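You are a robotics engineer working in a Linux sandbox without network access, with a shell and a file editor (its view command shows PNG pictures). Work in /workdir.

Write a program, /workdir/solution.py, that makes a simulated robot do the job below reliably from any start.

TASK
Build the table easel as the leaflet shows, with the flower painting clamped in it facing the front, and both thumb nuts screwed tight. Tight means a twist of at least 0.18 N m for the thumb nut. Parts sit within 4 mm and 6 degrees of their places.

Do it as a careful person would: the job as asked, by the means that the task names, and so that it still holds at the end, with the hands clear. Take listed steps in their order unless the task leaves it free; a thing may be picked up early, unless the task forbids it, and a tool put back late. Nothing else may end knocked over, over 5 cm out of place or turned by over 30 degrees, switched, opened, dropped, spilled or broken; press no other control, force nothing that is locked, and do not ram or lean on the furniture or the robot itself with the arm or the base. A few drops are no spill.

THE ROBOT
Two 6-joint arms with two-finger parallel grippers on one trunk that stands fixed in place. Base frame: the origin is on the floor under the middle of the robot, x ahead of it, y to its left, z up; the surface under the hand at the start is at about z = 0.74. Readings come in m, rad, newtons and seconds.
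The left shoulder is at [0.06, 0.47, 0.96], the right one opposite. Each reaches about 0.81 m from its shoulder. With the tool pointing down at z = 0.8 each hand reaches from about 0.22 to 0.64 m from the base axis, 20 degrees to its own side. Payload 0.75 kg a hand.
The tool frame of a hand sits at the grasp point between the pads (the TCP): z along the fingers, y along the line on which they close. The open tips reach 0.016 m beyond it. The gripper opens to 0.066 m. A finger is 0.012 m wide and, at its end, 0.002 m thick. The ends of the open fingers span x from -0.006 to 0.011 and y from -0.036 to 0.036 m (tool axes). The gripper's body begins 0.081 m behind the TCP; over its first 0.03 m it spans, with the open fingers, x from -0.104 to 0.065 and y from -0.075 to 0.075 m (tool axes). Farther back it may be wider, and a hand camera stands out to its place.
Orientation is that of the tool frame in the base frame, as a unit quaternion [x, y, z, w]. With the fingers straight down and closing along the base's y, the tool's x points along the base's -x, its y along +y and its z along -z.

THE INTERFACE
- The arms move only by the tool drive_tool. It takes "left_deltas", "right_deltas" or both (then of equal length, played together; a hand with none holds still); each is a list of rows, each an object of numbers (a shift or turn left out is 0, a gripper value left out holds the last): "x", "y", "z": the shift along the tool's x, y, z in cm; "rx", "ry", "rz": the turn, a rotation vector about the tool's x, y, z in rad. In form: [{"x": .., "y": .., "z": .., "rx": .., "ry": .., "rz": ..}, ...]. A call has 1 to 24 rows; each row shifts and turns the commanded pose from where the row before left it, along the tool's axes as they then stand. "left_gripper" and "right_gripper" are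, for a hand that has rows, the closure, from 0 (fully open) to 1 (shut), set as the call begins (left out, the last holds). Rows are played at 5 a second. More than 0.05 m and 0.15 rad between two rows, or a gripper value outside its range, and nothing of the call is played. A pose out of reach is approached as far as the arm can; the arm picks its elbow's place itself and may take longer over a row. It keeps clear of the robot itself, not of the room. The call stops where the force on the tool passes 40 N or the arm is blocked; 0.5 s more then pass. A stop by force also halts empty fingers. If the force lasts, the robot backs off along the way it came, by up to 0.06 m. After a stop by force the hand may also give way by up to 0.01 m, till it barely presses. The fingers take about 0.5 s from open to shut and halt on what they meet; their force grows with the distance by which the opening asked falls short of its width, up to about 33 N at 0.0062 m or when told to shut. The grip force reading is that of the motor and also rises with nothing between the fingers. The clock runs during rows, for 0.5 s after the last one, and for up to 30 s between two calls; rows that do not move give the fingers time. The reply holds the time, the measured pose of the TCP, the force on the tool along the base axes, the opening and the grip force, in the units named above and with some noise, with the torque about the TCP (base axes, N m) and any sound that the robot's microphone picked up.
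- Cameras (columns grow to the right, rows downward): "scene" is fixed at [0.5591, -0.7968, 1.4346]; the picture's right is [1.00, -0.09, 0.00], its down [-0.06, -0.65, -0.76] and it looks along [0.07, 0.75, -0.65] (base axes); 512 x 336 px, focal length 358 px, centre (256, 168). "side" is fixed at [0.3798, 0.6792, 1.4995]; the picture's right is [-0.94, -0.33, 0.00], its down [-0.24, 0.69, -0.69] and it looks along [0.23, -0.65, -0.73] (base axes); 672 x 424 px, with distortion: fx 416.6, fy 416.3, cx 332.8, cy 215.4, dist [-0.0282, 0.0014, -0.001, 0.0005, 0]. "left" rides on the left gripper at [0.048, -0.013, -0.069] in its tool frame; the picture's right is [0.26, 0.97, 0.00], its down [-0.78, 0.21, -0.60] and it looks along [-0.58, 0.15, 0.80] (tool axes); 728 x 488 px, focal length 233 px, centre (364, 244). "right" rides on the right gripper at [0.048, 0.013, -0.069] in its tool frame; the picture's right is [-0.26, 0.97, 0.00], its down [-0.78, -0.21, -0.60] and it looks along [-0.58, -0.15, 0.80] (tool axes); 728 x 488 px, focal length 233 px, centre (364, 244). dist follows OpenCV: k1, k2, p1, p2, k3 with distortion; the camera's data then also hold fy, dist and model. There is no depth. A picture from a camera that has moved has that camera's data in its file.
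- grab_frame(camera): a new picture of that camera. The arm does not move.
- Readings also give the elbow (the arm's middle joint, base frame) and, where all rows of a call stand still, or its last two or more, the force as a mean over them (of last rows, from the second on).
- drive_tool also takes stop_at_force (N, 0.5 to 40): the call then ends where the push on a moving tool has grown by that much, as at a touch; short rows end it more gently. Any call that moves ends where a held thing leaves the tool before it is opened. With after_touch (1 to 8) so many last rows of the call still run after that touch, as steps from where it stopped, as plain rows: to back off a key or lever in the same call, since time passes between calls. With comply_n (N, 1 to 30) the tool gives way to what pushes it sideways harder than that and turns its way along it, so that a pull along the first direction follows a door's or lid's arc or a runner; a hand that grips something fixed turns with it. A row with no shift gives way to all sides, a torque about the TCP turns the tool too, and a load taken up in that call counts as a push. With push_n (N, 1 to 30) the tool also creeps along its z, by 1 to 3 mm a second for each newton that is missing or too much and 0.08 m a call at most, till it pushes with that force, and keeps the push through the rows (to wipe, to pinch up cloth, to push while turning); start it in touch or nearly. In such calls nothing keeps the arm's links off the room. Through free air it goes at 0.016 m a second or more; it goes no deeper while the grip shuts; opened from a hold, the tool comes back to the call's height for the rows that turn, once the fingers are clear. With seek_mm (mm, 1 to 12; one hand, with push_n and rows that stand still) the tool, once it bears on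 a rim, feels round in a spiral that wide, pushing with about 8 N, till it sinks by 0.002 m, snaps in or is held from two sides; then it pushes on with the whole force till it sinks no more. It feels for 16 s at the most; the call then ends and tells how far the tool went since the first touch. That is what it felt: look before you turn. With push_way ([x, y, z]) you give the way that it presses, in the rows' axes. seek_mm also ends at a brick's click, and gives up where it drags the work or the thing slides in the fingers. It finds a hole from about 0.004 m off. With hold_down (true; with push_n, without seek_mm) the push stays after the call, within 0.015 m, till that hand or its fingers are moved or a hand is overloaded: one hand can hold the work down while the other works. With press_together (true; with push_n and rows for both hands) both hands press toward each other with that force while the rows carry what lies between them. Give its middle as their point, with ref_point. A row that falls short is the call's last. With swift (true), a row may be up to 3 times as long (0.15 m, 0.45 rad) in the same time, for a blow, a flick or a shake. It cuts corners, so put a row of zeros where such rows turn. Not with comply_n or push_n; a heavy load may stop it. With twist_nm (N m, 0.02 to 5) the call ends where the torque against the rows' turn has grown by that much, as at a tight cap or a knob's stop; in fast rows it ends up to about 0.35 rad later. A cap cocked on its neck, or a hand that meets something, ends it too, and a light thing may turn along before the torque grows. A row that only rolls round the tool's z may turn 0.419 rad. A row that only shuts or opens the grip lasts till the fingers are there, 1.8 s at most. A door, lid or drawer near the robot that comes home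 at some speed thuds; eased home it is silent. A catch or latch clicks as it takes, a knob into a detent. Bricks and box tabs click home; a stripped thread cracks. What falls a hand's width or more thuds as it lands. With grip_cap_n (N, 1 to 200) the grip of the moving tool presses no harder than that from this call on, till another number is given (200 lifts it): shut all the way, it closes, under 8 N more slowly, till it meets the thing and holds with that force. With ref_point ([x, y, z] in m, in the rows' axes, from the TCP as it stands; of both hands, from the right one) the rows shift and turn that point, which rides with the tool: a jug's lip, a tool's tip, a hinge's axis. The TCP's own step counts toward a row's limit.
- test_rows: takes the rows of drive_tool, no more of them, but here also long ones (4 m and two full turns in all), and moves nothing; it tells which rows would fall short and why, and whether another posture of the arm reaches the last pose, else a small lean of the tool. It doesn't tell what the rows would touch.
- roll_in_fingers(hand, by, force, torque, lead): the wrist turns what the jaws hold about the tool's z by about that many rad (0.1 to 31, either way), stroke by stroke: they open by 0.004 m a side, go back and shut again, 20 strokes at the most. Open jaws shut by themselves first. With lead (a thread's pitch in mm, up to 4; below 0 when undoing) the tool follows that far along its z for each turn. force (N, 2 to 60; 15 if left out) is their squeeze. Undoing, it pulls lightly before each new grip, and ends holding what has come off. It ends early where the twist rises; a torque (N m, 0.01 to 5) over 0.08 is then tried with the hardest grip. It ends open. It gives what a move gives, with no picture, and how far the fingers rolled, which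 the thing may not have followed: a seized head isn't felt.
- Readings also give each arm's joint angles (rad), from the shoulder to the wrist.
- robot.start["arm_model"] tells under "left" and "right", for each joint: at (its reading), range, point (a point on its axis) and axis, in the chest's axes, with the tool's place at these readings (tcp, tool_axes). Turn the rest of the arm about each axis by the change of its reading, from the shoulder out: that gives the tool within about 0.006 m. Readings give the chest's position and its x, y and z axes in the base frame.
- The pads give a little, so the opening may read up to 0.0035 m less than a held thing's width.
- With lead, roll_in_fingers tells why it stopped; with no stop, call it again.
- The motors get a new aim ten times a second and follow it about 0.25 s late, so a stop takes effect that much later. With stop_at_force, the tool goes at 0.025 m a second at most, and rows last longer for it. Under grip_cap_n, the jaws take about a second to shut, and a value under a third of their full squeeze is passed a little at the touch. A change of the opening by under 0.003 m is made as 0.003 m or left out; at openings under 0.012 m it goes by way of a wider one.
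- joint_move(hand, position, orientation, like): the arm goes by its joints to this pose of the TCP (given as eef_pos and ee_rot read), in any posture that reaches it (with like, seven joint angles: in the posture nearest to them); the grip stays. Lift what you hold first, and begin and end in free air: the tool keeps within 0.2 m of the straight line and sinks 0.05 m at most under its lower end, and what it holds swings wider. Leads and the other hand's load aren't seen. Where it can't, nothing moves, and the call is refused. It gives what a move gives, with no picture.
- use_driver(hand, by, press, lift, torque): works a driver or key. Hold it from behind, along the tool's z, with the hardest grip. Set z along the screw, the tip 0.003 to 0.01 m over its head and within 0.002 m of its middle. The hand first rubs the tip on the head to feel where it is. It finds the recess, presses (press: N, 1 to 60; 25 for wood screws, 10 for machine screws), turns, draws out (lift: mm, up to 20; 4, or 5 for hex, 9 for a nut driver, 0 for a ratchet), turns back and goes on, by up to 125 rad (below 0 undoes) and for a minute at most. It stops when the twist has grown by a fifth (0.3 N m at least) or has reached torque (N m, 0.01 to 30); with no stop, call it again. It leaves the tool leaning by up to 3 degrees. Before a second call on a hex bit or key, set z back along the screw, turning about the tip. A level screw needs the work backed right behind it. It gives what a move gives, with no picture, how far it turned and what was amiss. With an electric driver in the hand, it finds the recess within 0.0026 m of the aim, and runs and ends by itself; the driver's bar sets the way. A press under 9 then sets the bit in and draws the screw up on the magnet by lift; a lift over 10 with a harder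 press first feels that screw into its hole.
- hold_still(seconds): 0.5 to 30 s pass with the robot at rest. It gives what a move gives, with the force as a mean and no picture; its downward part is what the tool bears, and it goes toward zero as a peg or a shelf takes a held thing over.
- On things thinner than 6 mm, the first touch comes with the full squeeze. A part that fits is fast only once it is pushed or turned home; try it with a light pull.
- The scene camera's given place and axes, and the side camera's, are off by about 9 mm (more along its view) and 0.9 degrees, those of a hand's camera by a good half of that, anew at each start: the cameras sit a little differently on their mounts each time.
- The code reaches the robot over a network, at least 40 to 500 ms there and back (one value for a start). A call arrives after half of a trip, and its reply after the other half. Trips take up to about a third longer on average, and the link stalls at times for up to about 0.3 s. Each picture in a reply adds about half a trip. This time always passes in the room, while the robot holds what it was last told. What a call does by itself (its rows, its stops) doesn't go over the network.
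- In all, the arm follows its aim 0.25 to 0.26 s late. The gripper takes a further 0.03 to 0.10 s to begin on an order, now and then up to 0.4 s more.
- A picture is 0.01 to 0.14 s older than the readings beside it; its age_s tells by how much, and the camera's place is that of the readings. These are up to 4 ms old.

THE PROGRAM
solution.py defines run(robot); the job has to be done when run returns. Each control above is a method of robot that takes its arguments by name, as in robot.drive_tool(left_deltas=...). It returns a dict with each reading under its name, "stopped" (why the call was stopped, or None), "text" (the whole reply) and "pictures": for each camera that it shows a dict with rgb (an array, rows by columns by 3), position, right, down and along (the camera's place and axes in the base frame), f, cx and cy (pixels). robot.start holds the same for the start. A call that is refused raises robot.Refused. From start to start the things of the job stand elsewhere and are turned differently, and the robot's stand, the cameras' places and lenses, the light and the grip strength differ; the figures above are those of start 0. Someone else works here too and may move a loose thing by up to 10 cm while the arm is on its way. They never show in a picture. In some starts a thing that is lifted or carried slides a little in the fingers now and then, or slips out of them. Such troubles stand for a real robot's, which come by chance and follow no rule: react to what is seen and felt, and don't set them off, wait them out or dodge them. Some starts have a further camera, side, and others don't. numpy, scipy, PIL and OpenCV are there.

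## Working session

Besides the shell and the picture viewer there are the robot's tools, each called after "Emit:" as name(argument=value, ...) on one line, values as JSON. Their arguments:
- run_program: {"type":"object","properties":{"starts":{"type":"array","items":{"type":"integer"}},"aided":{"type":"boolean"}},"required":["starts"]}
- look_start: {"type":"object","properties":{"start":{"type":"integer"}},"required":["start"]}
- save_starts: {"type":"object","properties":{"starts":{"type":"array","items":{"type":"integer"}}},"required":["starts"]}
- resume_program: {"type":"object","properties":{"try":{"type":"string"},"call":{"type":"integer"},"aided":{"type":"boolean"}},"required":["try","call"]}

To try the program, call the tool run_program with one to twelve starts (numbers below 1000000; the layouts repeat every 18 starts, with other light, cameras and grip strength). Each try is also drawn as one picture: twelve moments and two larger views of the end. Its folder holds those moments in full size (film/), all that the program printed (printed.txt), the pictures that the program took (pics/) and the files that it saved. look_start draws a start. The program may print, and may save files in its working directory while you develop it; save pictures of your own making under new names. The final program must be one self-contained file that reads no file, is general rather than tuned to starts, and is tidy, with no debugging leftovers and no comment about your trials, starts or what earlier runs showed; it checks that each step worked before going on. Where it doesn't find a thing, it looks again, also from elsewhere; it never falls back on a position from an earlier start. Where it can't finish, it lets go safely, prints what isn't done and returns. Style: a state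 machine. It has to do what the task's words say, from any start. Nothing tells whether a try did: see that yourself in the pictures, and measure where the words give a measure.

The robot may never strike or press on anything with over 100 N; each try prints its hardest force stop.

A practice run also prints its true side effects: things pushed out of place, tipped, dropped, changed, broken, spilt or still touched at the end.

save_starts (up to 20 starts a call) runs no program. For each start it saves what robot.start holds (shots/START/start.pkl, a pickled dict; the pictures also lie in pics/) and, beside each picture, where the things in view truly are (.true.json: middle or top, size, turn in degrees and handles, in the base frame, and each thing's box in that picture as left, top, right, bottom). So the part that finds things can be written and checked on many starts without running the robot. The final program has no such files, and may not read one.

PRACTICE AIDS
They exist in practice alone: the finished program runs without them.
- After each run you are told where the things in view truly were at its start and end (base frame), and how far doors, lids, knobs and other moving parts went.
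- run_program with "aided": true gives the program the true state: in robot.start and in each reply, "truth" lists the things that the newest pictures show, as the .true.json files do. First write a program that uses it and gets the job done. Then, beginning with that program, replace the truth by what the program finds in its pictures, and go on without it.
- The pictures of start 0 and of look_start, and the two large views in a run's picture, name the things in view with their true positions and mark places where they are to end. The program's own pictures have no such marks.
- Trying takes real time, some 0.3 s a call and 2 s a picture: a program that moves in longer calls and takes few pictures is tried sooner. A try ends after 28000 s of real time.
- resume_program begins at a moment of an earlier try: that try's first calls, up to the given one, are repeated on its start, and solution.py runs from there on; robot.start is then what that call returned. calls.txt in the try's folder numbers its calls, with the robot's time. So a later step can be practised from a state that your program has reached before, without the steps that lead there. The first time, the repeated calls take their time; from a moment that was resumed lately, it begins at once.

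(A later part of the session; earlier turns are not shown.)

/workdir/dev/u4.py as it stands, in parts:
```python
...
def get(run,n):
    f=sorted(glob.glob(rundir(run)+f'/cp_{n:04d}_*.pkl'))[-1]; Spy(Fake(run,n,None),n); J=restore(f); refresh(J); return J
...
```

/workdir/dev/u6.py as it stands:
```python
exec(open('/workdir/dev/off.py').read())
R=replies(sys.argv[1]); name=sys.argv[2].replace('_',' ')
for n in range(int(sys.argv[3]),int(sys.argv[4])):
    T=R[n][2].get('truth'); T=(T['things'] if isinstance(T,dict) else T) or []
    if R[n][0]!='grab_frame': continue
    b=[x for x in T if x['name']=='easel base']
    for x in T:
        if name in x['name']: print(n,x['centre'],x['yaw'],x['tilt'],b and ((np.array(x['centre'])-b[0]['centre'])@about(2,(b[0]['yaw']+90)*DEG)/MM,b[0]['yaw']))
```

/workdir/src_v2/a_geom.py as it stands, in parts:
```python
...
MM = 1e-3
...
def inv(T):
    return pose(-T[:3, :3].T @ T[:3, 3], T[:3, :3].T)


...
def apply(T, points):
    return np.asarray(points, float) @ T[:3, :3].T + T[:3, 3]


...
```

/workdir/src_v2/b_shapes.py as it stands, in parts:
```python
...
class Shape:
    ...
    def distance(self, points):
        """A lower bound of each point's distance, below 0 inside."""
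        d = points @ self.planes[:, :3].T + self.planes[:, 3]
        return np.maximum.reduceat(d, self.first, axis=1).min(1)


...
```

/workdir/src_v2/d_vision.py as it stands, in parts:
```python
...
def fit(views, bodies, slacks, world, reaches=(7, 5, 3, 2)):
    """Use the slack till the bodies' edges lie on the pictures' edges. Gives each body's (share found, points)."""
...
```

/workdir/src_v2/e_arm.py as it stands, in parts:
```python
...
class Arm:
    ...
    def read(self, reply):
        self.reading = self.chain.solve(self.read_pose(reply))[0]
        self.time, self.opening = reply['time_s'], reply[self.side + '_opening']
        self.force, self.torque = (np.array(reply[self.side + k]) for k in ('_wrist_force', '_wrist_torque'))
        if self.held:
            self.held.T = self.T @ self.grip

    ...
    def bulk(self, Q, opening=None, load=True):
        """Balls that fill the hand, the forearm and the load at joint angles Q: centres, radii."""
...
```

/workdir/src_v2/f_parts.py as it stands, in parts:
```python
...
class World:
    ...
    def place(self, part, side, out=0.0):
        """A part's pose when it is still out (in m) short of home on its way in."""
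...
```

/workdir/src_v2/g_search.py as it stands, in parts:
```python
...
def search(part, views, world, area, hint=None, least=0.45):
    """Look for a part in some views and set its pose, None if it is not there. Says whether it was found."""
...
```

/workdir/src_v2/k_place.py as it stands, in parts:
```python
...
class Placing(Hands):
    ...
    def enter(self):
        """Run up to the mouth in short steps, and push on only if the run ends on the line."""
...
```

```bash
cd /workdir && for s in 13 14 15 16 18; do echo "== $s"; grep -n "TROUBLE" runs/045_start$s/log.txt | cut -c1-150; done; sed -n '/^\[4[4-9][0-9]\]/p' runs/045_start14/log.txt | cut -c1-150 | sed 's/  */ /g' | head -70
```

```text
== 13
== 14
233:[405] TROUBLE the ledge has left the fingers
296:[489] TROUBLE the ledge sticks 141 mm short of its place
338:[529] TROUBLE the ledge does not come back out
440:[698] TROUBLE the head rail is no longer where it was
446:[705] TROUBLE the stop pin does not show in its hole
== 15
== 16
368:[564] TROUBLE the ledge sticks 30 mm short of its place
410:[604] TROUBLE the ledge does not come back out
== 18
422:[678] TROUBLE the clamp sticks 5 mm short of its place
[442] hold [0.38, 0.66] 285 [-0.1 -0. 0. -0.1 -6. 0.2]
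[442] see [ -1.2 -4.7 196.9 -5.8 -0.7 1.3] ba83/200 up65/163 up66/282 st85/24 st80/22 le38/259 50.6
[448] see [ -0. -0.7 186.9 -0.1 -0.1 -0.7] ba83/215 up62/158 up69/252 st87/38 st72/22 le76/285 50.6
[450] see [ 0. -0.8 186.9 -0.1 -0.1 -0.7] ba87/216 up62/156 up69/253 st85/38 st72/22 le79/288 50.6
[451] == enter4 t=976
[452] in 180.9 [ -0.4 -0.7 181.5 0.1 -0.5 -0.4] [ 3.8 -1.6 -1.7]
[453] in 175.5 [ 0.2 0.4 175.6 -0.3 -0.1 0.2] [-0.1 -1.1 -0.5]
[454] in 169.9 [ 0.6 -0.1 174.5 -0.5 -0. 0.3] [-3. 1.4 1.6]
[455] in 169.2 [ 0.6 -0.4 174.2 -0.5 -0.1 0.1] [-3. 1.4 1.3]
[456] in 169.0 [ 0.5 -0.1 170.9 -0.1 0.2 0.3] [-1.3 0.5 1.6]
[457] in 166.8 [ 0.8 -0.7 168.3 -0.1 -0. 0.1] [-0.4 0.3 2.4]
[458] in 165.0 [ 0.8 -1. 167.5 -0.2 -0.2 0. ] [ 0.2 -0.3 3.5]
[459] in 164.5 [ 1.1 -0.6 165. -0.1 0. 0.4] [-0.4 0.8 2.3]
[460] in 162.8 [ 1.3 -0.2 162.8 -0.1 0. 0.1] [-0.6 -0.4 2.4]
[461] in 160.8 [ 1.7 -0.4 161.6 -0.3 0.2 0.2] [0.6 0.6 2.7]
[462] in 159.6 [ 1.2 0.3 160.4 -0. 0.2 0.2] [ 3. -2. -0.4]
[463] in 158.4 [ 0.8 0.3 156.9 0. -0. 0.2] [-0.1 1.2 1.7]
[464] in 154.9 [ 0.8 0.3 155.9 -0.1 0.1 0.2] [1.9 0.1 2.7]
[465] in 153.9 [ 0.7 0.3 155.6 -0.1 0.1 0.2] [1.6 2.1 2.3]
[466] in 151.6 [ 0.9 -0.1 154.7 -0.2 0.2 0.1] [1.7 1.3 2. ]
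[467] in 148.7 [ 0.6 -0.6 151.1 -0.2 0.1 0. ] [0.7 1.2 3. ]
[468] in 145.1 [ 0.6 -0.5 148.8 -0.4 0.1 0. ] [2.5 0.4 3.6]
[470] see [ 0.7 -0. 149. -1.2 -0.8 -0.1] ba91/254 up77/122 up76/155 st81/50 st84/22 le13/357 50.7
[470] == insert4 t=998
[471] in 146.0 [ 0.5 1.2 145.6 0. -0.3 0.2] [-2.5 3.1 0.5]
[472] in 140.6 [ 0.5 0.3 141.7 -0. 0. -0.1] [-1.4 0.1 2.4]
[473] in 135.7 [ 1.3 -0.5 141.3 -0.4 -0.1 0.3] [-0.8 1.8 4.2]
[474] in 133.3 [ 1.3 -0.8 141.2 -0.6 -0.1 0.2] [-0.8 2.8 6.2]
[475] in 133.2 [ 1.4 -1. 140.9 -0.6 -0.1 0.2] [-1.5 2.3 6.1]
[477] see [ 1.5 -0.6 142.1 -1.5 -0.5 0.5] ba90/261 up75/139 up73/161 st92/48 st76/22 le19/347 50.6
[478] in 134.1 [ 1.8 -0.3 140.1 -0.3 -0.2 0.2] [-4.4 3.2 3.6]
[479] in 132.1 [ 2.8 -1. 140.4 -0.7 -0.5 0.2] [-0.8 2.1 6. ]
[480] in 132.4 [ 2.3 -0.8 140.1 -0.7 -0.4 0.1] [-0.6 2.4 6.9]
[482] see [ 2. -0.2 141. -1.2 0.1 1. ] ba88/265 up74/147 up68/166 st82/49 st88/22 le16/337 50.6
[483] in 133.0 [ 2.3 -0.5 139.5 -0.3 -0.2 0.2] [-6.8 5.5 4.8]
[484] in 131.5 [ 2.8 -1.1 140.1 -0.8 -0.3 0.3] [-3.3 3.3 7.7]
[485] in 132.1 [ 2.8 -1.1 139.9 -0.8 -0.2 0.4] [-2.3 3. 6.7]
[487] see [ 2.1 -1.5 140.3 -0.5 0.4 1. ] ba86/266 up69/157 up68/175 st78/49 st76/23 le12/333 50.6
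[488] in 132.3 [ 2. -0.6 140.6 -0.8 0.1 0.6] [-1.3 1.1 7.3]
[489] TROUBLE the ledge sticks 141 mm short of its place
[489] == recover4 t=1017
[490] in 147.0 [ 1.9 1.1 140.8 0.5 0.4 0.6] [ 1.9 0.9 -3.6]
[491] in 146.8 [ 1.7 1.9 141.7 0.5 -0.1 -0.1] [ 1.4 -0.6 -3.7]
[492] in 147.7 [ 1.7 1.6 141.9 0.7 0.2 0. ] [-1.5 1.6 -3.8]
[493] in 147.9 [ 1.7 1.3 142.7 0.6 0.1 0. ] [ 3. -1. -3.]
[494] in 148.7 [ 0.8 0.8 143.5 0.5 0.1 0.1] [ 0. -0.8 -2. ]
[495] in 149.5 [ 0.3 0.5 144. 0.4 0.1 -0.1] [ 1.8 0.3 -3.4]
[496] in 150.0 [ -0.1 0.7 144.4 0.4 0.1 -0. ] [ 1.1 0.1 -3.2]
[497] in 150.4 [ -0.3 0.6 144.8 0.4 0.1 -0.2] [ 2.3 0.4 -2.4]
[498] in 150.8 [ -0.2 0.3 144.9 0.4 0.1 -0.1] [ 3. -0.9 -2.4]
[499] in 150.9 [ -1. 1.3 145.2 0.5 0.5 -0.3] [ 0.4 -0.8 -3.8]
```

```bash
cd /workdir && sed -n '/^\[4[0-9][0-9]\]/p' runs/045_start16/log.txt | cut -c1-150 | sed 's/  */ /g' | head -100
```

```text
[400] glance 0.93 [ 0.1 0.3 -1.8]
[400] carry 0.14 0 [-37.1 30.4 60.6 -25.7 50.5 38.2]
[406] == align4 t=833
[408] see [ -0.9 3.3 189.2 1.3 -0.5 0. ] ba84/279 up55/235 up71/231 st67/43 st76/23 le71/296 50.6
[413] see [ -0.6 -0. 187.1 -0. -0.1 0.2] ba83/277 up56/234 up71/231 st78/43 st76/23 le74/297 50.6
[414] == enter4 t=837
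[415] in 181.1 [ -0.9 0.3 180.1 -0. 0.1 -0.1] [ 0.7 -0.1 -0.6]
[416] in 174.1 [ 0. 0. 172.9 -0. 0.1 0.1] [ 0.2 -0.7 0.1]
[417] in 168.1 [ 0.1 0.1 167. 0. 0. 0.1] [ 0.4 -1.2 0.5]
[418] in 164.2 [ 1. -1.1 162.9 0. 0. 0.1] [ 0.9 -0.8 0. ]
[419] in 160.9 [ -1. -0.4 158.9 0. 0.2 -0.1] [ 4.3 -3.5 -1.3]
[420] in 156.9 [ 0.3 -0.5 157. -0. -0.2 -0.1] [ 3.3 -2.5 -1.2]
[421] in 155.0 [ 0.4 -0.4 156.4 -0. -0.1 0. ] [ 4.1 -3. -0.8]
[422] in 152.4 [ 0.8 0.9 152.6 -0.1 0. -0.2] [ 1. -0.5 0.2]
[423] in 148.6 [ 1.1 -0.2 151.2 -0.1 -0. 0.1] [-0.1 1.2 1.8]
[424] in 145.2 [ 1.6 -1. 149.5 -0.5 0.1 0.3] [0.1 0.2 2.1]
[426] see [ 0.5 -0.7 149.7 -1.2 -0.4 -0.1] ba86/288 up69/157 up80/148 st82/44 st71/25 le82/385 50.6
[426] == insert4 t=849
[427] in 146.7 [ 0.6 -0. 149.4 -0.2 -0.2 0.3] [-4.1 4.4 0.5]
[428] in 144.4 [ 0.4 -0.3 149.2 -0.4 -0. 0. ] [ 0.9 -0.2 1.4]
[429] in 142.2 [ 1. -0.8 148.6 -0.6 -0. 0.2] [1.3 0.8 2.9]
[430] in 140.6 [ 0.9 -1.2 147.9 -0.8 -0. 0.1] [-0.3 0.9 2.7]
[431] in 139.9 [ 1.3 -0.9 145.9 -0.9 -0.1 0.3] [-0.1 0.9 2.2]
[432] in 137.9 [ 1. -0.9 145.3 -0.7 -0. 0.1] [-0.7 1.3 2.7]
[433] in 137.3 [ 0.8 -0.9 145.3 -0.7 -0. 0.1] [-0.4 0.3 3.2]
[434] in 137.3 [ 0.9 -1.1 144.1 -0.7 0. 0.1] [-1.2 1.9 2.8]
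[435] in 136.1 [ 0.8 -1.2 143.9 -0.7 -0. 0. ] [ 0.9 -0.3 2.9]
[436] in 135.9 [ 0.8 -1.2 143.6 -0.7 -0. 0. ] [-0.2 0.6 3.4]
[438] see [ 0.5 -0.8 146.1 -2.6 0. 0. ] ba86/294 up68/173 up80/148 st85/44 st80/23 le80/378 50.6
[439] in 138.1 [ 0.7 -0.8 143.2 -0.5 0.1 -0. ] [-4.7 2.6 0.6]
[440] in 135.2 [ 1.4 -1.5 141.5 -0.7 0. 0.2] [-2.1 0.6 2.1]
[441] in 133.5 [ 1.4 -1.3 140.8 -0.7 -0. 0.2] [ 0. -0.1 3.2]
[442] in 132.8 [ 1.4 -1.3 140.6 -0.7 -0. 0.2] [0.6 1.8 2.5]
[443] in 132.6 [ 1.4 -1.3 140.5 -0.7 -0. 0.2] [-0.1 1.1 3.5]
[445] see [ 1. -0.8 141.9 -2.1 0.3 0.3] ba86/302 up71/193 up79/155 st81/45 st84/22 le29/386 50.6
[446] in 133.9 [ 1.1 -0.2 139.9 -0.6 -0.2 0.3] [-3.6 2.8 0.4]
[447] in 131.9 [ 1.4 -0.4 139.6 -0.6 -0.2 0.3] [-0.2 1.7 3.8]
[448] in 131.6 [ 1.4 -0.4 139.4 -0.6 -0.2 0.3] [-0.2 0.8 3.7]
[450] see [ 0.5 -0.7 141.3 -2. 0. -0.1] ba85/304 up74/192 up74/154 st89/43 st76/27 le28/387 50.6
[451] in 133.3 [ 0.7 -0.4 139.2 -0.5 0. 0.3] [-4.7 4.4 1.6]
[452] in 131.2 [ 0.9 -1.4 138.8 -0.8 -0.1 0.1] [-0.1 1.7 5.8]
[453] in 130.8 [ 0.8 -0.9 138.2 -0.6 -0.2 -0. ] [-2.3 1.8 3.5]
[454] in 130.2 [ 0.9 -1.1 138. -0.6 -0.3 0. ] [-1.5 2.6 3.7]
[455] in 130.0 [ 1. -1.1 137.9 -0.6 -0.3 0. ] [-3.6 3. 2.2]
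[457] see [ 1.7 -1.2 139.2 -1.4 -0.5 0.6] ba86/309 up70/202 up73/158 st91/44 st89/36 le23/390 50.6
[458] in 131.2 [ 1.8 -1. 138.1 -0.6 0.1 0.3] [-4.3 3.2 1.3]
[459] in 130.1 [ 2. -1.1 137.9 -0.7 0. 0.3] [-0.4 1.4 5.2]
[460] in 129.9 [ 2. -1.1 137.8 -0.7 0. 0.3] [-0.6 0.6 4.8]
[462] see [ 0.6 -0.9 140. -2.1 -0.1 -0.1] ba87/310 up72/195 up75/158 st76/44 st84/43 le27/383 50.6
[463] in 132.0 [ 0.7 -0.8 137.6 -0.6 -0.1 0.2] [-5.8 5.2 1.5]
[464] in 129.6 [ 0.8 -0.7 137.4 -0.5 -0. 0.1] [-4.2 4.3 3.1]
[465] in 129.4 [ 0.8 -0.8 137.2 -0.5 -0. 0.1] [-2.8 3.4 3.2]
[467] see [ 0.7 -1. 139.4 -1.9 0. -0. ] ba86/314 up70/200 up76/156 st78/44 st81/46 le29/382 50.6
[468] in 131.4 [ 1. -0.7 136.9 -0.3 -0. 0.2] [-5.9 5.8 1.7]
[469] in 128.9 [ 1.9 -1.7 136.6 -0.6 -0.2 0.1] [-0.1 2.5 7.6]
[470] in 128.6 [ 2.2 -1.7 136.3 -0.7 -0.1 0. ] [-1.4 2.4 7.9]
[472] see [ 1.1 -1. 138.3 -2. -0.5 0.1] ba86/316 up66/206 up70/161 st82/43 st74/51 le23/393 50.6
[473] in 130.3 [ 1.3 -0.7 136.5 -0.5 0. 0.1] [-5.7 5.8 2.6]
[474] in 128.5 [ 1.8 -0.7 136.2 -0.6 -0.1 0.2] [-5.2 4.5 5.7]
[475] in 128.2 [ 1.5 -0.7 136. -0.5 0.1 0.2] [-2.5 2.9 5.4]
[477] see [ 0.6 -0.9 138.4 -2.1 -0.1 -0.1] ba87/327 up68/199 up66/169 st82/44 st67/55 le29/391 50.6
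[478] in 130.4 [ 0.6 -0. 136. -0.6 -0.3 0.3] [-5. 5.4 1.7]
[479] in 128.0 [ 0.5 -0.7 136. -0.6 -0.2 0.1] [-6.6 5.9 2.3]
[480] in 128.0 [ 0.3 -0.5 135.9 -0.6 -0.2 0.1] [-1.9 4.4 3.7]
[482] see [ 0.4 -0.4 136.8 -1.1 -0.2 -0.2] ba87/329 up66/207 up67/176 st76/39 st63/54 le25/390 50.6
[483] in 128.8 [ 0.3 -0.7 136. -0.6 -0. 0.1] [-6.6 6.1 2. ]
[484] in 128.0 [ 0. -0.7 135.6 -0.5 -0. 0.1] [-5.4 3.8 4.7]
[485] in 127.6 [ -0.1 -0.9 135.6 -0.6 -0.1 -0. ] [-1.1 1.8 6.5]
[487] see [ 0.7 -0.7 137.6 -1.9 -0. 0. ] ba86/335 up66/207 up65/166 st87/37 st74/56 le29/386 50.6
[488] in 129.6 [ 1.3 0. 135.6 -0.4 0. 0. ] [-6. 4.5 2.4]
[489] in 127.6 [ 1.5 -0.2 135.4 -0.5 -0.2 0.1] [-1.8 2. 5.4]
[490] in 127.4 [ 1.5 -0.2 135.3 -0.5 -0.2 0.1] [-3.1 2.2 5.7]
[492] see [ 0.8 -0.8 136.4 -1.2 -0.3 0.1] ba85/342 up69/216 up64/180 st79/31 st73/54 le31/392 50.6
[493] in 128.4 [ 0.6 -0.5 136. -0.9 -0.4 -0. ] [-5.4 5.1 2.9]
[494] in 128.0 [ 0.7 -0.6 135.7 -0.8 -0.4 -0.1] [-5.1 4.9 1.8]
[495] in 127.7 [ 0.8 -0.8 135. -0.7 -0.2 0.1] [-1.5 2.1 7.5]
[496] in 127.0 [ 0.9 -1. 134.9 -0.8 -0.2 0.1] [-0.7 1.3 6.8]
[497] in 126.9 [ 0.6 -0.5 134.3 -0.5 -0. 0.1] [-5. 3.8 4.1]
[498] in 126.3 [ 0.7 -1. 134. -0.5 -0.1 0. ] [-1.7 1.5 5.8]
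[499] in 126.0 [ 0.7 -1. 133.8 -0.5 -0.1 0. ] [-3. 2.8 4.5]
```

```bash
cd /workdir && ls runs/045_start14 | grep -E "^04[4-9]" | tr '\n' ' '; python dev/u6.py 045_start14 ledge 430 490 2>&1 | cut -c1-150; grep -n "plan ledge" runs/045_start1[3-8]/log.txt | cut -c1-220
```

```text
0442_see.jpg 0448_see.jpg 0450_see.jpg 0470_see.jpg 0477_see.jpg 0482_see.jpg 0487_see.jpg 435 [0.568, 0.016, 1.031] -65.0 10 (array([  5.7,   7.2, 253. ]), -64.0)
436 [0.568, 0.016, 1.031] -65.0 10 (array([  5.7,   7.2, 253. ]), -64.0)
437 [0.568, 0.016, 1.031] -65.0 10 (array([  5.7,   7.2, 253. ]), -64.0)
441 [0.562, 0.006, 1.03] -63.0 6 (array([ -4. ,  -3.6, 265. ]), -64.0)
442 [0.562, 0.006, 1.03] -63.0 6 (array([ -4. ,  -3.6, 265. ]), -64.0)
447 [0.561, 0.01, 1.021] -65.0 0 (array([ -3.1,   0.4, 256. ]), -64.0)
448 [0.561, 0.01, 1.021] -65.0 0 (array([ -3.1,   0.4, 256. ]), -64.0)
449 [0.561, 0.01, 1.021] -65.0 0 (array([ -3.1,   0.4, 256. ]), -64.0)
450 [0.561, 0.01, 1.021] -65.0 0 (array([ -3.1,   0.4, 256. ]), -64.0)
469 [0.561, 0.013, 1.001] -63.0 13 (array([ -1.8,   3.1, 236. ]), -64.0)
470 [0.561, 0.013, 1.0] -63.0 13 (array([ -1.8,   3.1, 235. ]), -64.0)
476 [0.562, 0.013, 0.998] -63.0 17 (array([ -0.9,   2.7, 233. ]), -64.0)
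477 [0.562, 0.013, 0.998] -63.0 17 (array([ -0.9,   2.7, 233. ]), -64.0)
481 [0.563, 0.013, 0.998] -63.0 17 (array([ -0. ,   2.2, 233. ]), -64.0)
482 [0.563, 0.013, 0.998] -63.0 17 (array([ -0. ,   2.2, 233. ]), -64.0)
486 [0.564, 0.013, 0.998] -64.0 17 (array([  0.9,   1.8, 233. ]), -64.0)
487 [0.564, 0.013, 0.998] -64.0 17 (array([  0.9,   1.8, 233. ]), -64.0)
runs/045_start13/log.txt:347:[554] plan ledge left 1.43 inf 0 [-7.5 84.  14. ] [ 0.1  0.5 -0.9  1.  -0.1  0.  -0.1 -0.9 -0.5]
runs/045_start14/log.txt:209:[371] plan ledge left 12.58 1.46 0 [-7.5  0.  14. ] [-0.1 -1.  -0.1 -1.   0.1  0.   0.   0.1 -1. ]
runs/045_start14/log.txt:224:[396] plan ledge left 1.58 inf 0 [-7.5 84.  14. ] [ 0.   0.5 -0.9  1.  -0.   0.   0.  -0.9 -0.5]
runs/045_start14/log.txt:242:[417] plan ledge left 1.84 inf 0 [-7.5 84.  14. ] [ 0.   0.6 -0.8  1.  -0.   0.  -0.  -0.8 -0.6]
runs/045_start15/log.txt:252:[420] plan ledge left 28.77 1.45 0 [-7.5  0.  14. ] [ 0.1 -1.  -0.  -1.  -0.1 -0.   0.   0.  -1. ]
runs/045_start15/log.txt:267:[447] plan ledge left 1.45 inf 0 [-7.5 84.  14. ] [-0.  -0.8  0.6 -1.   0.  -0.   0.  -0.6 -0.8]
runs/045_start16/log.txt:223:[386] plan ledge left 1.57 inf 0 [-7.5 84.  14. ] [-0.2  0.7 -0.7  0.9  0.3  0.   0.2 -0.7 -0.7]
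runs/045_start18/log.txt:249:[413] plan ledge left 1.49 inf 0 [-7.5 84.  14. ] [ 0.   0.5 -0.9  1.  -0.   0.  -0.  -0.9 -0.5]
```

View /workdir/runs/045_start14/0470_see.jpg

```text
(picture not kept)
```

```bash
cd /workdir && cat dev/u4.py dev/off.py; cat src/h_look.py
```

```text
exec(open('/workdir/dev/off.py').read())
def get(run,n):
    f=sorted(glob.glob(rundir(run)+f'/cp_{n:04d}_*.pkl'))[-1]; Spy(Fake(run,n,None),n); J=restore(f); refresh(J); return J
if __name__=='__main__':
  for run,n in (('044_start5',547),('044_start5',977),('044_start11',568)):
    J=get(run,n); pin,world,arm=J.part,J.world,J.arm
    frame = world.upright_at(pin.side)
    toward = frame[:3, :3] @ [-0.8, 1 if arm is J.left else -1, 0.1]
    points = apply(frame, np.array([(-x, 0, 64) for x in (9, 15, 21, 27)]) * MM)
    for dist,spread in ((0.13,0.25),(0.13,0.5),(0.18,0.4),(0.1,0.4)):
        t=time.process_time(); V=list(islice(J.vantages(arm,points,dist,toward,spread,but=[pin],floor=TABLE_Z+0.05),3))
        print(run,n,pin.side,arm.side,dist,spread,len(V),[arm.route(q) is not None for q in V],[(unit(apply(inv(frame),(arm.chain.tool(q)@arm.mount)[:3,3])-[0,0,.067])*10).round() for q in V],round(time.process_time()-t,1))
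  for run,n in (('044_start11',1015),('044_start11',1057)):
    J=get(run,n)
    for a in J.arms: print(n,a.side,(a.q/DEG).round(),mm(a.T),a.clearance(a.q)/MM,a.clearance(a.rest)/MM,a.opening,a.route(a.rest) is not None)
"""Offline: load src + harness; replies(run) ; replay(run, checkpoint)"""
import sys,pickle,glob,json,time,os
sys.path.insert(0,'/workdir/dev')
from sheet import sheet
from plot import plot
OFFLINE=True
for _f in sorted(glob.glob('/workdir/src/*.py'))+['/workdir/dev/harness.py','/workdir/dev/draw.py']:
    exec(compile(open(_f).read(),_f,'exec'),globals())
def rundir(run): return sorted(glob.glob(f'/workdir/runs/*{run}'))[-1]
def replies(run):
    out={}
    with open(rundir(run)+'/replies.pkl','rb') as f:
        while True:
            try: n,name,kw,r=pickle.load(f)
            except (EOFError,pickle.UnpicklingError): return out
            out[n]=(name,kw,r)
def decode(r):
    r=dict(r)
    if r.get('pictures'): r['pictures']={c:dict(p,rgb=cv2.imdecode(p['rgb'],1)) for c,p in r['pictures'].items()}
    return r
class Done(BaseException): pass
class Fake:
    class Refused(Exception): pass
    def __init__(s,run,n=None,until=None):
        s.R=replies(run);s.n=min(s.R) if n is None else n;s.start=decode(s.R[min(s.R)][2]);s.until=until or max(s.R)
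    def __getattr__(s,name):
        def call(**kw):
            s.n+=1
            if s.n>s.until: raise Done(f'end {s.n}')
            if s.R[s.n][0]!=name: raise Done(f'diverged at {s.n}: {name} vs {s.R[s.n][0]}')
            return decode(s.R[s.n][2])
        return call
def load_cp(run,name,until=None):
    p=sorted(glob.glob(rundir(run)+f'/cp_*{name}*.pkl'))[-1];n=int(os.path.basename(p)[3:7])
    Spy(Fake(run,n,until),n);return restore(p)
def truth_of(start):
    T={}
    for f in glob.glob(f'/workdir/shots/{start%18}/pics/*.true.json'):
        for t in json.load(open(f))['things']: T[(t['name'],tuple(t['centre']))]=t
    return list(T.values())


# ---------------------------------------------------------------- looking

def square(middle, half):
    return middle + half * np.array([[0, 0, 0], [1, 1, 0], [1, -1, 0], [-1, 1, 0], [-1, -1, 0]])


class Eyes:
    """Takes the hand cameras to where they see something."""

    def __init__(self, robot):
        self.robot, self.world = robot, World()
        self.arms = self.left, self.right = [Arm(side, robot, self.world) for side in ('left', 'right')]
        self.left.other, self.right.other = self.right, self.left
        self.dice = np.random.default_rng(0)

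    def vantages(self, arm, points, distance, toward, spread, cost=None, room=20 * MM, but=(), floor=0.0):
        """Joint angles from which the camera sees points past its fingers, the best first."""
        points, count, dice = np.atleast_2d(points), 4000, self.dice
        ways = unit(unit(toward) + spread * dice.normal(size=(count, 3)) * dice.random((count, 1)))
        across = unit(np.cross(ways, dice.normal(size=(count, 3))))
        spots = about(0, -dice.uniform(0.2, 0.6, count)) @ about(1, dice.normal(0, 0.12, count))
        ranges = distance * dice.uniform(0.9, 1.4, count)
        cameras = np.tile(np.eye(4), (count, 1, 1))
        cameras[:, :3, :3] = np.stack([across, np.cross(-ways, across), -ways], axis=-1) @ spots
        cameras[:, :3, 3] = points.mean(0) + ways * ranges[:, None]
        tools = cameras @ inv(arm.mount)
        Q, margin = arm.chain.solve(tools)
        lens = arm.lens
        pixels = lens.project((points - cameras[:, None, :3, 3]) @ cameras[:, :3, :3])[0]
        fingers = cover(lens, [(b.T, s) for b in arm.gripper(inv(arm.mount))[:2] for s in b.shape.solids], 21)
        hidden = ~lens.inside(pixels, 25) | (sample(fingers.astype(np.uint8), pixels) > 0)
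        costs = (1 - ways @ unit(toward)) * 3 / max(spread, 0.3) + 2 * ranges / distance + 4 * hidden.mean(1)
        costs += 0.25 * np.linalg.norm((Q - arm.q) * [1.5, 1.5, 1.5, 1, 1, 0.6], axis=1) if cost is None else cost(Q)
        order = [k for k in np.argsort(costs) if margin[k] > 0.08 and tools[k, 2, 3] > floor]
        bodies = [b for b in self.world.known() + arm.other.gripper(arm.other.T) if b not in but]
        for k in order[:400]:
            sight = points - cameras[k, :3, 3]
            free = cast(bodies, cameras[k, :3, 3], unit(sight))[0] > np.linalg.norm(sight, axis=1) - 10 * MM
            if free.mean() > 0.74 and arm.clearance(Q[k])[0] >= room:
                yield Q[k]

    def look(self, arm, *wishes, **more):
        """A view from the best vantage that has a free way to it, or None."""
        for q in islice(self.vantages(arm, *wishes, **more), 3):
            corners = arm.route(q)
            if corners:
                arm.travel(q, corners)
                return arm.view()
        return None

    def park(self, arm):
        """Take an arm out of the other one's way, with an empty hand wide open."""
        if norm(arm.rest - arm.q) > 0.1:
            arm.travel(arm.rest)
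        if not arm.held and arm.opening < FULL_OPENING - 5 * MM:
            arm.set_jaws(FULL_OPENING)

    def varied_views(self, arm, point, distance, count, earlier=(), floor=0.0):
        """Views of a point from postures as unlike each other as can be."""
        views = list(earlier)
        for _ in range(count):
            taken = np.array([v.reading for v in views] + [arm.reading])

            def sameness(Q):
                return -2.0 * np.minimum(cdist(Q * [2, 2, 2, 1, 1, 0.7], taken * [2, 2, 2, 1, 1, 0.7]).min(1), 1.6)

            toward = Z + 0.6 * unit((arm.chain.shoulder - point) * [1, 1, 0])
            view = self.look(arm, square(point, 0.08), distance, toward, 0.8, sameness, but=[self.world.base],
                             floor=floor)
            views += [view] if view else []
        return views[len(earlier):]

    def update(self, views):
        for view in views:
            view.T = view.arm.chain.tool(view.reading + view.arm.offset) @ view.arm.mount
            view.riders, view.gain = view.arm.gripper(inv(view.arm.mount))[:2], view.arm.gain
            view.__dict__.pop('image', None)

    def sight_base(self, view, doubt):
        """The camera's pose in the base's frame, with its spread, or None."""
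        base, rest = self.world.base, self.world.base.T
        hunt([view], Slack([base], doubt, view.T), [base])
        slack = Slack([base], (15, 5), view.T)
        share, points = fit([view], [base], [slack], self.world.known(), (12, 8, 6, 4, 3, 2))[base]
        seen, base.T = inv(base.T) @ view.T, rest
        return (view, seen, slack.spread) if share > 0.6 and points > 60 else None

    def calibrate(self):
        """Find the base, and from it and the fingers where the cameras and the hands truly are."""
        base, views, mounts = self.world.base, [], {}
        for arm in self.arms:
            self.park(arm)
        for middle in ([0.52, 0, TABLE_Z], [0.55, 0.15, TABLE_Z], [0.55, -0.15, TABLE_Z]):
            for arm in self.arms:
                views += self.varied_views(arm, np.array(middle), 0.32, 3, floor=TABLE_Z + 0.2)
                self.park(arm)
                own = [v for v in views if v.arm is arm]
                arm.gain = white_balance(own)
                self.update(own)
                mounts[arm] = fit_mount(arm, own)
                arm.mount = mounts[arm][0]
            self.update(views)
            if any(search(base, [view], self.world, around(np.array(middle), 0.4)) for view in views[::-1]):
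                break
        else:
            raise Trouble('the base is nowhere in view')
        self.world.lay(base, base.middle()[:2], about(2, heading(base.T[:3, 0])))
        for doubt in ((6, 2.5), (3, 0.8), None, (2, 0.5)):
            if doubt is None:
                for arm in self.arms:
                    views += self.varied_views(arm, base.middle(), 0.24, 3, [v for v in views if v.arm is arm],
                                               floor=TABLE_Z + 0.15)
                    self.park(arm)
                continue
            sightings = [s for s in (self.sight_base(view, doubt) for view in views) if s]
            errors = calibrate(self.arms, mounts, sightings, base)
            self.update(views)
        for arm in self.arms:
            if sum(s[0].arm is arm and error < 6 for s, error in zip(sightings, errors)) < 3:
                raise Trouble(f'the {arm.side} camera\'s views of the base do not agree')
        return views

    def nearest(self, point):
        return min(self.arms, key=lambda arm: norm(arm.chain.shoulder - point))

    def look_down(self, arm, point, half, distance, count=2, floor=0.075, but=()):
        """Views of a patch from above, from different sides."""
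        back = unit((arm.chain.shoulder - point) * [1, 1, 0])
        aside = self.dice.uniform(0.6, 1.3) * self.dice.choice([-1, 1])
        views = [self.look(arm, square(point, half), distance, Z + 0.6 * about(2, angle) @ back, 0.3, but=but,
                           floor=TABLE_Z + floor) for angle in (aside, -aside, 0)[:count]]
        return [view for view in views if view]

    def account(self, views, margin):
        """Search the views for what is missing, within a margin of the kit and of where it last was."""
        world, painting, board = self.world, self.world.painting, self.world.boards[1]
        reach = np.min([np.linalg.norm(AREA - arm.chain.shoulder[:2], axis=-1) for arm in self.arms], axis=0) < 0.72
        for part in [p for p in world.parts[1:] if p.T is None]:
            large = part.last is None and (part is painting or part in world.boards)
            area = around(np.vstack([world.worktop()] + [part.last] * (part.last is not None)), 0.35 if large else margin)
            least = 0.35 if part in world.boards else 0.5 if margin < 0.06 else 0.6
            if not search(part, views, world, reach & area, part.T, least) and large:
                return
            if part is painting and part.T is not None:
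                if painted(part, -1, views, world) is False or painted(part, 1, views, world):
                    part.T = part.T @ turn(Z, np.pi)
                if large and board.T is None:
                    board.T = part.T @ inv(IN_HOLDER)

    def sight_easel(self, view):
        """Fit the easel in a view, from where it was and after a wider search. Says whether it shows well."""
        world, results = self.world, []
        for doubt in (0, 2, 4):
            if doubt:
                hunt([view], world.easel_slacks(doubt)[0], world.known())
            shares = fit([view], world.easel(), world.easel_slacks(2), world.known(), (7, 5, 3, 2, 2)).values()
            results.append((sum(s * n for s, n in shares) / (sum(n for _, n in shares) + 10), [p.T for p in world.easel()]))
            if results[-1][0] > 0.75:
                break
        log('sight', [round(float(r[0]), 2) for r in results])  # dev
        share, poses = max(results, key=lambda r: r[0])
        for part, T in zip(world.easel(), poses):
            part.T = T
        return share > 0.5

    def find_easel(self, arm):
        """Look at the base and set the easel's pose. Gives how far that has changed, as a step in the room."""
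        world, base, before = self.world, self.world.base, self.world.base.T
        for attempt in range(3):
            spot = apply(before, [-0.02, 0, 0.03])
            toward = Z - before[:3, 0] * 0.8 + 0.4 * unit(arm.chain.shoulder - spot) + 0.2 * self.dice.normal(size=3)
            view = self.look(arm, square(spot, 0.07), 0.22 + 0.05 * attempt, toward, 0.3, but=world.easel(),
                             floor=TABLE_Z + 0.13)
            for wide in (False, True) if view else ():
                if wide:
                    base.T = None
                    world.rebuild()
                    if not search(base, [view], world, around(spot, 0.15)):
                        continue
                    world.lay(base, base.middle()[:2], about(2, heading(base.T[:3, 0])))
                    world.rebuild()
                if self.sight_easel(view):
                    log('easel', mm(base.T), mm(inv(before) @ base.T))  # dev
                    return base.T @ inv(before)
            base.T = before
            world.rebuild()
        raise Trouble('the base is not to be seen')
```

```bash
cd /workdir && cat > dev/u7.py <<'EOF'
exec(open('/workdir/dev/u4.py').read().split("if __name__")[0])
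import re
for d in sorted(glob.glob('/workdir/runs/04[45]_start*')):
    run=os.path.basename(d)
    for f in sorted(glob.glob(d+'/cp_*_enter*.pkl')):
        n=int(os.path.basename(f)[3:7]); k=int(re.search(r'enter(\d+)',f).group(1))
        if k not in (4,5,6,7): continue
        J=get(run,n); part=J.part; o=J.arm.other
        c,r=o.bulk(np.array([o.q]),load=False); c=c[0]
        outs=np.linspace(part.fit.way+5*MM,0,20)
        D=[(part.shape.distance(apply(inv(J.world.place(part,J.side,x)@J.twist),c))-r).min() for x in outs]
        print(run,n,part.name,J.arm.side,'min %.0f at %.0f'%(min(D)/MM,outs[np.argmin(D)]/MM), 'first<0', [round(x/MM) for x,dd in zip(outs,D) if dd<0][:1])
EOF
python dev/u7.py 2>&1 | tail -40
```

```text
044_start11 438 ledge left min 8 at 147 first<0 []
044_start11 623 painting right min 34 at 0 first<0 []
044_start11 674 clamp left min 9 at 6 first<0 []
044_start11 778 head rail left min 30 at 28 first<0 []
044_start18 472 ledge left min 23 at 186 first<0 []
044_start18 580 painting left min 37 at 3 first<0 []
044_start5 395 ledge left min 8 at 108 first<0 []
044_start5 489 painting left min 38 at 3 first<0 []
044_start5 590 clamp left min 12 at 0 first<0 []
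044_start5 653 head rail left min 34 at 0 first<0 []
044_start6 468 ledge left min 7 at 167 first<0 []
044_start6 584 painting left min 34 at 3 first<0 []
044_start6 641 clamp left min 24 at 0 first<0 []
044_start6 730 head rail left min 30 at 28 first<0 []
045_start13 584 ledge left min 2 at 128 first<0 []
045_start13 690 painting left min 32 at 0 first<0 []
045_start13 760 clamp left min 9 at 40 first<0 []
045_start13 826 head rail left min 29 at 28 first<0 []
045_start14 451 ledge left min -8 at 157 first<0 [167]
045_start14 602 painting left min 36 at 7 first<0 []
045_start14 659 clamp left min 11 at 0 first<0 []
045_start14 796 head rail left min 22 at 0 first<0 []
045_start15 474 ledge left min -2 at 137 first<0 [137]
045_start15 576 painting left min 38 at 3 first<0 []
045_start15 642 clamp left min 13 at 15 first<0 []
045_start15 709 head rail left min 18 at 28 first<0 []
045_start16 414 ledge left min -5 at 128 first<0 [147]
045_start16 667 painting left min 36 at 2 first<0 []
045_start16 727 clamp left min 23 at 58 first<0 []
045_start16 792 head rail left min 20 at 28 first<0 []
045_start18 447 ledge left min 16 at 177 first<0 []
045_start18 567 painting left min 39 at 3 first<0 []
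045_start18 654 clamp left min 16 at 6 first<0 []
045_start18 715 clamp left min 12 at 9 first<0 []
045_start18 818 head rail left min 27 at 28 first<0 []
```

```bash
cd /workdir && for r in 044_start11 044_start18 044_start5 044_start6 045_start13 045_start15 045_start18; do echo $r $(grep -E "== (enter|insert|release)[0-9]" runs/$r/log.txt | sed -E 's/\[([0-9]+)\] == ([a-z])[a-z]*([0-9]).*/\2\3:\1/' | tr '\n' ' '); done; sed -n '/^\[6[4-9][0-9]\]/p' runs/045_start18/log.txt | cut -c1-170 | sed 's/  */ /g' | head -60
```

```text
044_start11 e0:131 i0:145 r0:158 e1:205 i1:234 r1:249 e2:287 i2:299 r2:308 e3:354 i3:361 r3:381 e4:438 i4:452 r4:486 e5:623 i5:628 r5:636 e6:674 i6:687 r6:697 e7:778 i7:791 r7:801 e8:835 i8:842 r8:846
044_start18 e0:126 i0:160 r0:173 e1:218 i1:226 r1:239 e2:282 i2:303 r2:312 e3:357 i3:368 r3:385 i3:424 r3:426 e4:472 i4:484 r4:517 e5:580
044_start5 e0:121 i0:134 r0:148 e1:188 i1:197 r1:212 e2:253 i2:260 r2:268 e3:320 i3:327 r3:340 e4:395 i4:408 r4:439 e5:489 i5:499 r5:503 e6:590 i6:603 r6:610 e7:653 i7:662 r7:677 e8:759 e8:822 i8:833 r8:837 e9:1068 i9:1075 r9:1079
044_start6 e0:125 i0:143 r0:157 e1:204 i1:216 r1:229 e2:276 i2:316 r2:325 e3:379 i3:387 r3:395 e4:468 i4:481 r4:515 e5:584 i5:591 r5:597 e6:641 i6:653 r6:665 e7:730 i7:743 r7:753 e8:801 i8:806 r8:810 e9:982 i9:988 r9:992
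045_start13 e0:168 i0:174 r0:188 e1:233 i1:359 r1:384 e2:425 i2:443 r2:452 e3:500 i3:521 r3:530 e4:584 i4:596 r4:628 e5:690 i5:700 r5:704 e6:760 i6:775 r6:785 e7:826 i7:837 r7:847 e8:924 i8:979 r8:983 e9:1206 i9:1215 r9:1219
045_start15 e0:116 i0:128 r0:143 e1:188 i1:216 r1:230 e2:270 i2:298 r2:307 e3:354 i3:386 r3:396 e4:474 i4:486 r4:529 e5:576 i5:583 r5:590 e6:642 i6:654 r6:666 e7:709 i7:800 r7:824 e8:882 i8:889 r8:894 e9:1117 i9:1122 r9:1127
045_start18 e0:140 i0:164 r0:180 e1:221 i1:234 r1:249 e2:290 i2:317 r2:326 e3:371 i3:379 r3:389 e4:447 i4:459 r4:495 e5:567 i5:583 r5:587 e6:654 i6:666 e6:715 i6:729 r6:737 e7:818 i7:826 r7:836 e8:881 i8:886 r8:890 e9:1138 i9:1145 r9:1150
[643] see [-0.9 -1.5 58.3 0.2 -0.1 0. ] ba62/112 pa93/225 le95/57 up49/193 up48/127 cl67/230 50.2
[649] see [-0.4 0.3 61.7 0.1 0.3 -0.5] ba66/113 pa92/224 le95/57 up40/193 up50/132 cl69/205 50.2
[653] see [-0.2 -0.3 61.2 -0.2 0.1 -0.1] ba65/113 pa93/225 le93/58 up44/195 up51/131 cl70/207 50.2
[654] == enter6 t=1513
[655] in 55.2 [ 0.5 0.5 51.1 0.2 0.2 0.2] [ 6.8 -4.1 0.6]
[656] in 45.1 [-1. -0.4 44.9 0.1 -0. -0.1] [ 5.5 -3.5 -1.1]
[657] in 40.1 [-1. -0.5 41.5 0. -0. -0. ] [ 4.9 -4.5 0.4]
[658] in 37.8 [ 0.1 0.2 34.9 0. 0.1 0.1] [ 1.6 -2.2 0.5]
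[659] in 32.9 [-0.2 0.9 31.5 0.2 0.1 0. ] [-1.3 0.6 0.2]
[660] in 29.5 [-0.6 -0.7 31.9 -0.3 -0. -0.2] [ 0.3 -0.3 0.8]
[661] in 27.9 [ 0.9 0.2 28. -0. 0.1 0.1] [ 0.6 -0.7 0.5]
[662] in 24.0 [ 0.5 0.1 24.4 0. -0.1 -0.1] [ 0.5 -0.5 0.3]
[663] in 20.4 [ 0.6 -0.3 22.9 -0.1 -0.2 0. ] [ 1.1 -0.7 0.5]
[664] in 16.9 [-0.4 0.2 16.5 -0.1 0.2 -0.1] [ 1.4 -1.9 1.1]
[666] see [ 0.5 0.3 16.2 0.3 0.4 -0. ] ba67/118 pa46/199 le94/50 up48/106 up68/108 cl73/288 50.2
[666] == insert6 t=1530
[667] in 13.2 [-0.2 0.2 12.9 0.1 0.1 -0.2] [ 5.7 -4.2 -0.9]
[668] in 7.9 [ 0.2 0.3 8.2 0.2 -0.1 -0.1] [ 1.9 -0.7 0.5]
[669] in 2.2 [ 0.1 0.1 5.1 0. -0.1 0. ] [1.1 0.1 2.1]
[671] see [ 0.3 0.2 4.6 -0. 0.1 -0.2] ba64/119 pa79/66 le92/52 up44/178 up74/166 cl85/251 50.2
[672] in -1.4 [ 0.7 -2. 4.4 -0.8 -0. 0.3] [1.6 0. 6.7]
[673] in -3.0 [ 0.7 -2.1 4.5 -1.1 -0.1 0.3] [ 2.6 -1.2 6.7]
[674] in -3.0 [ 0.8 -2.1 4.5 -1.1 -0.1 0.4] [ 3. -1.9 6.3]
[676] see [ 0.5 -0.4 4.4 -0. -0. -0.1] ba66/117 pa78/61 le92/51 up47/190 up78/181 cl88/248 50.2
[677] in -3.0 [ 0.9 -1.3 4.6 -0.6 0.1 0.3] [-0.6 2.5 7.2]
[678] TROUBLE the clamp sticks 5 mm short of its place
[678] == recover6 t=1547
[679] in 11.1 [0.2 0.4 9. 0.2 0.2 0.2] [ 0.9 0.8 -2.6]
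[680] in 15.0 [-0.3 0.1 16.6 -0. -0.2 -0. ] [ 0. 1.2 -2.4]
[681] in 22.6 [-1.1 0.6 19.6 -0.1 -0.1 -0. ] [-0.9 -0.4 -2.2]
[682] in 25.6 [-0.7 0.6 25.4 0. -0.1 0.1] [-3.9 2.4 -1.3]
[683] in 31.4 [ 1. 0.9 30.1 0.2 -0.1 0. ] [-4.7 2.7 -2.5]
[684] in 36.1 [ 0.8 0.3 34.8 0. 0.2 0.2] [ 0.2 0.4 -2.8]
[685] in 40.8 [-0.1 -0.1 38.5 0.1 0.2 0.2] [-0.4 -0.1 -3.1]
[686] in 44.5 [-0.2 1.1 42.2 0.2 0.3 -0.1] [ 0.6 0.1 -2.1]
[687] in 48.2 [ 0.1 -0.3 48.7 0. -0. 0.2] [-0.2 0.5 -2.6]
[688] in 54.7 [-0.7 -1. 55.8 -0.2 0. -0.1] [ 2. -1.3 -1.7]
[689] in 61.8 [-0.2 -0.2 61.3 0. -0.1 -0.1] [-0.7 0. -2.6]
[694] sight [0.65, 0.65, 0.65]
[694] easel [565.1 13.3 740.2 0.2 -0.3 24. ] [ 0.2 1.4 -0.1 0. -0. -0.2]
[695] == carry6 t=1579
[698] glance 0.73 [ 1.7 -0.6 0.1]
[698] carry 0.33 0 [ -35.6 36.4 52.2 -26.7 52.9 -140.8]
```

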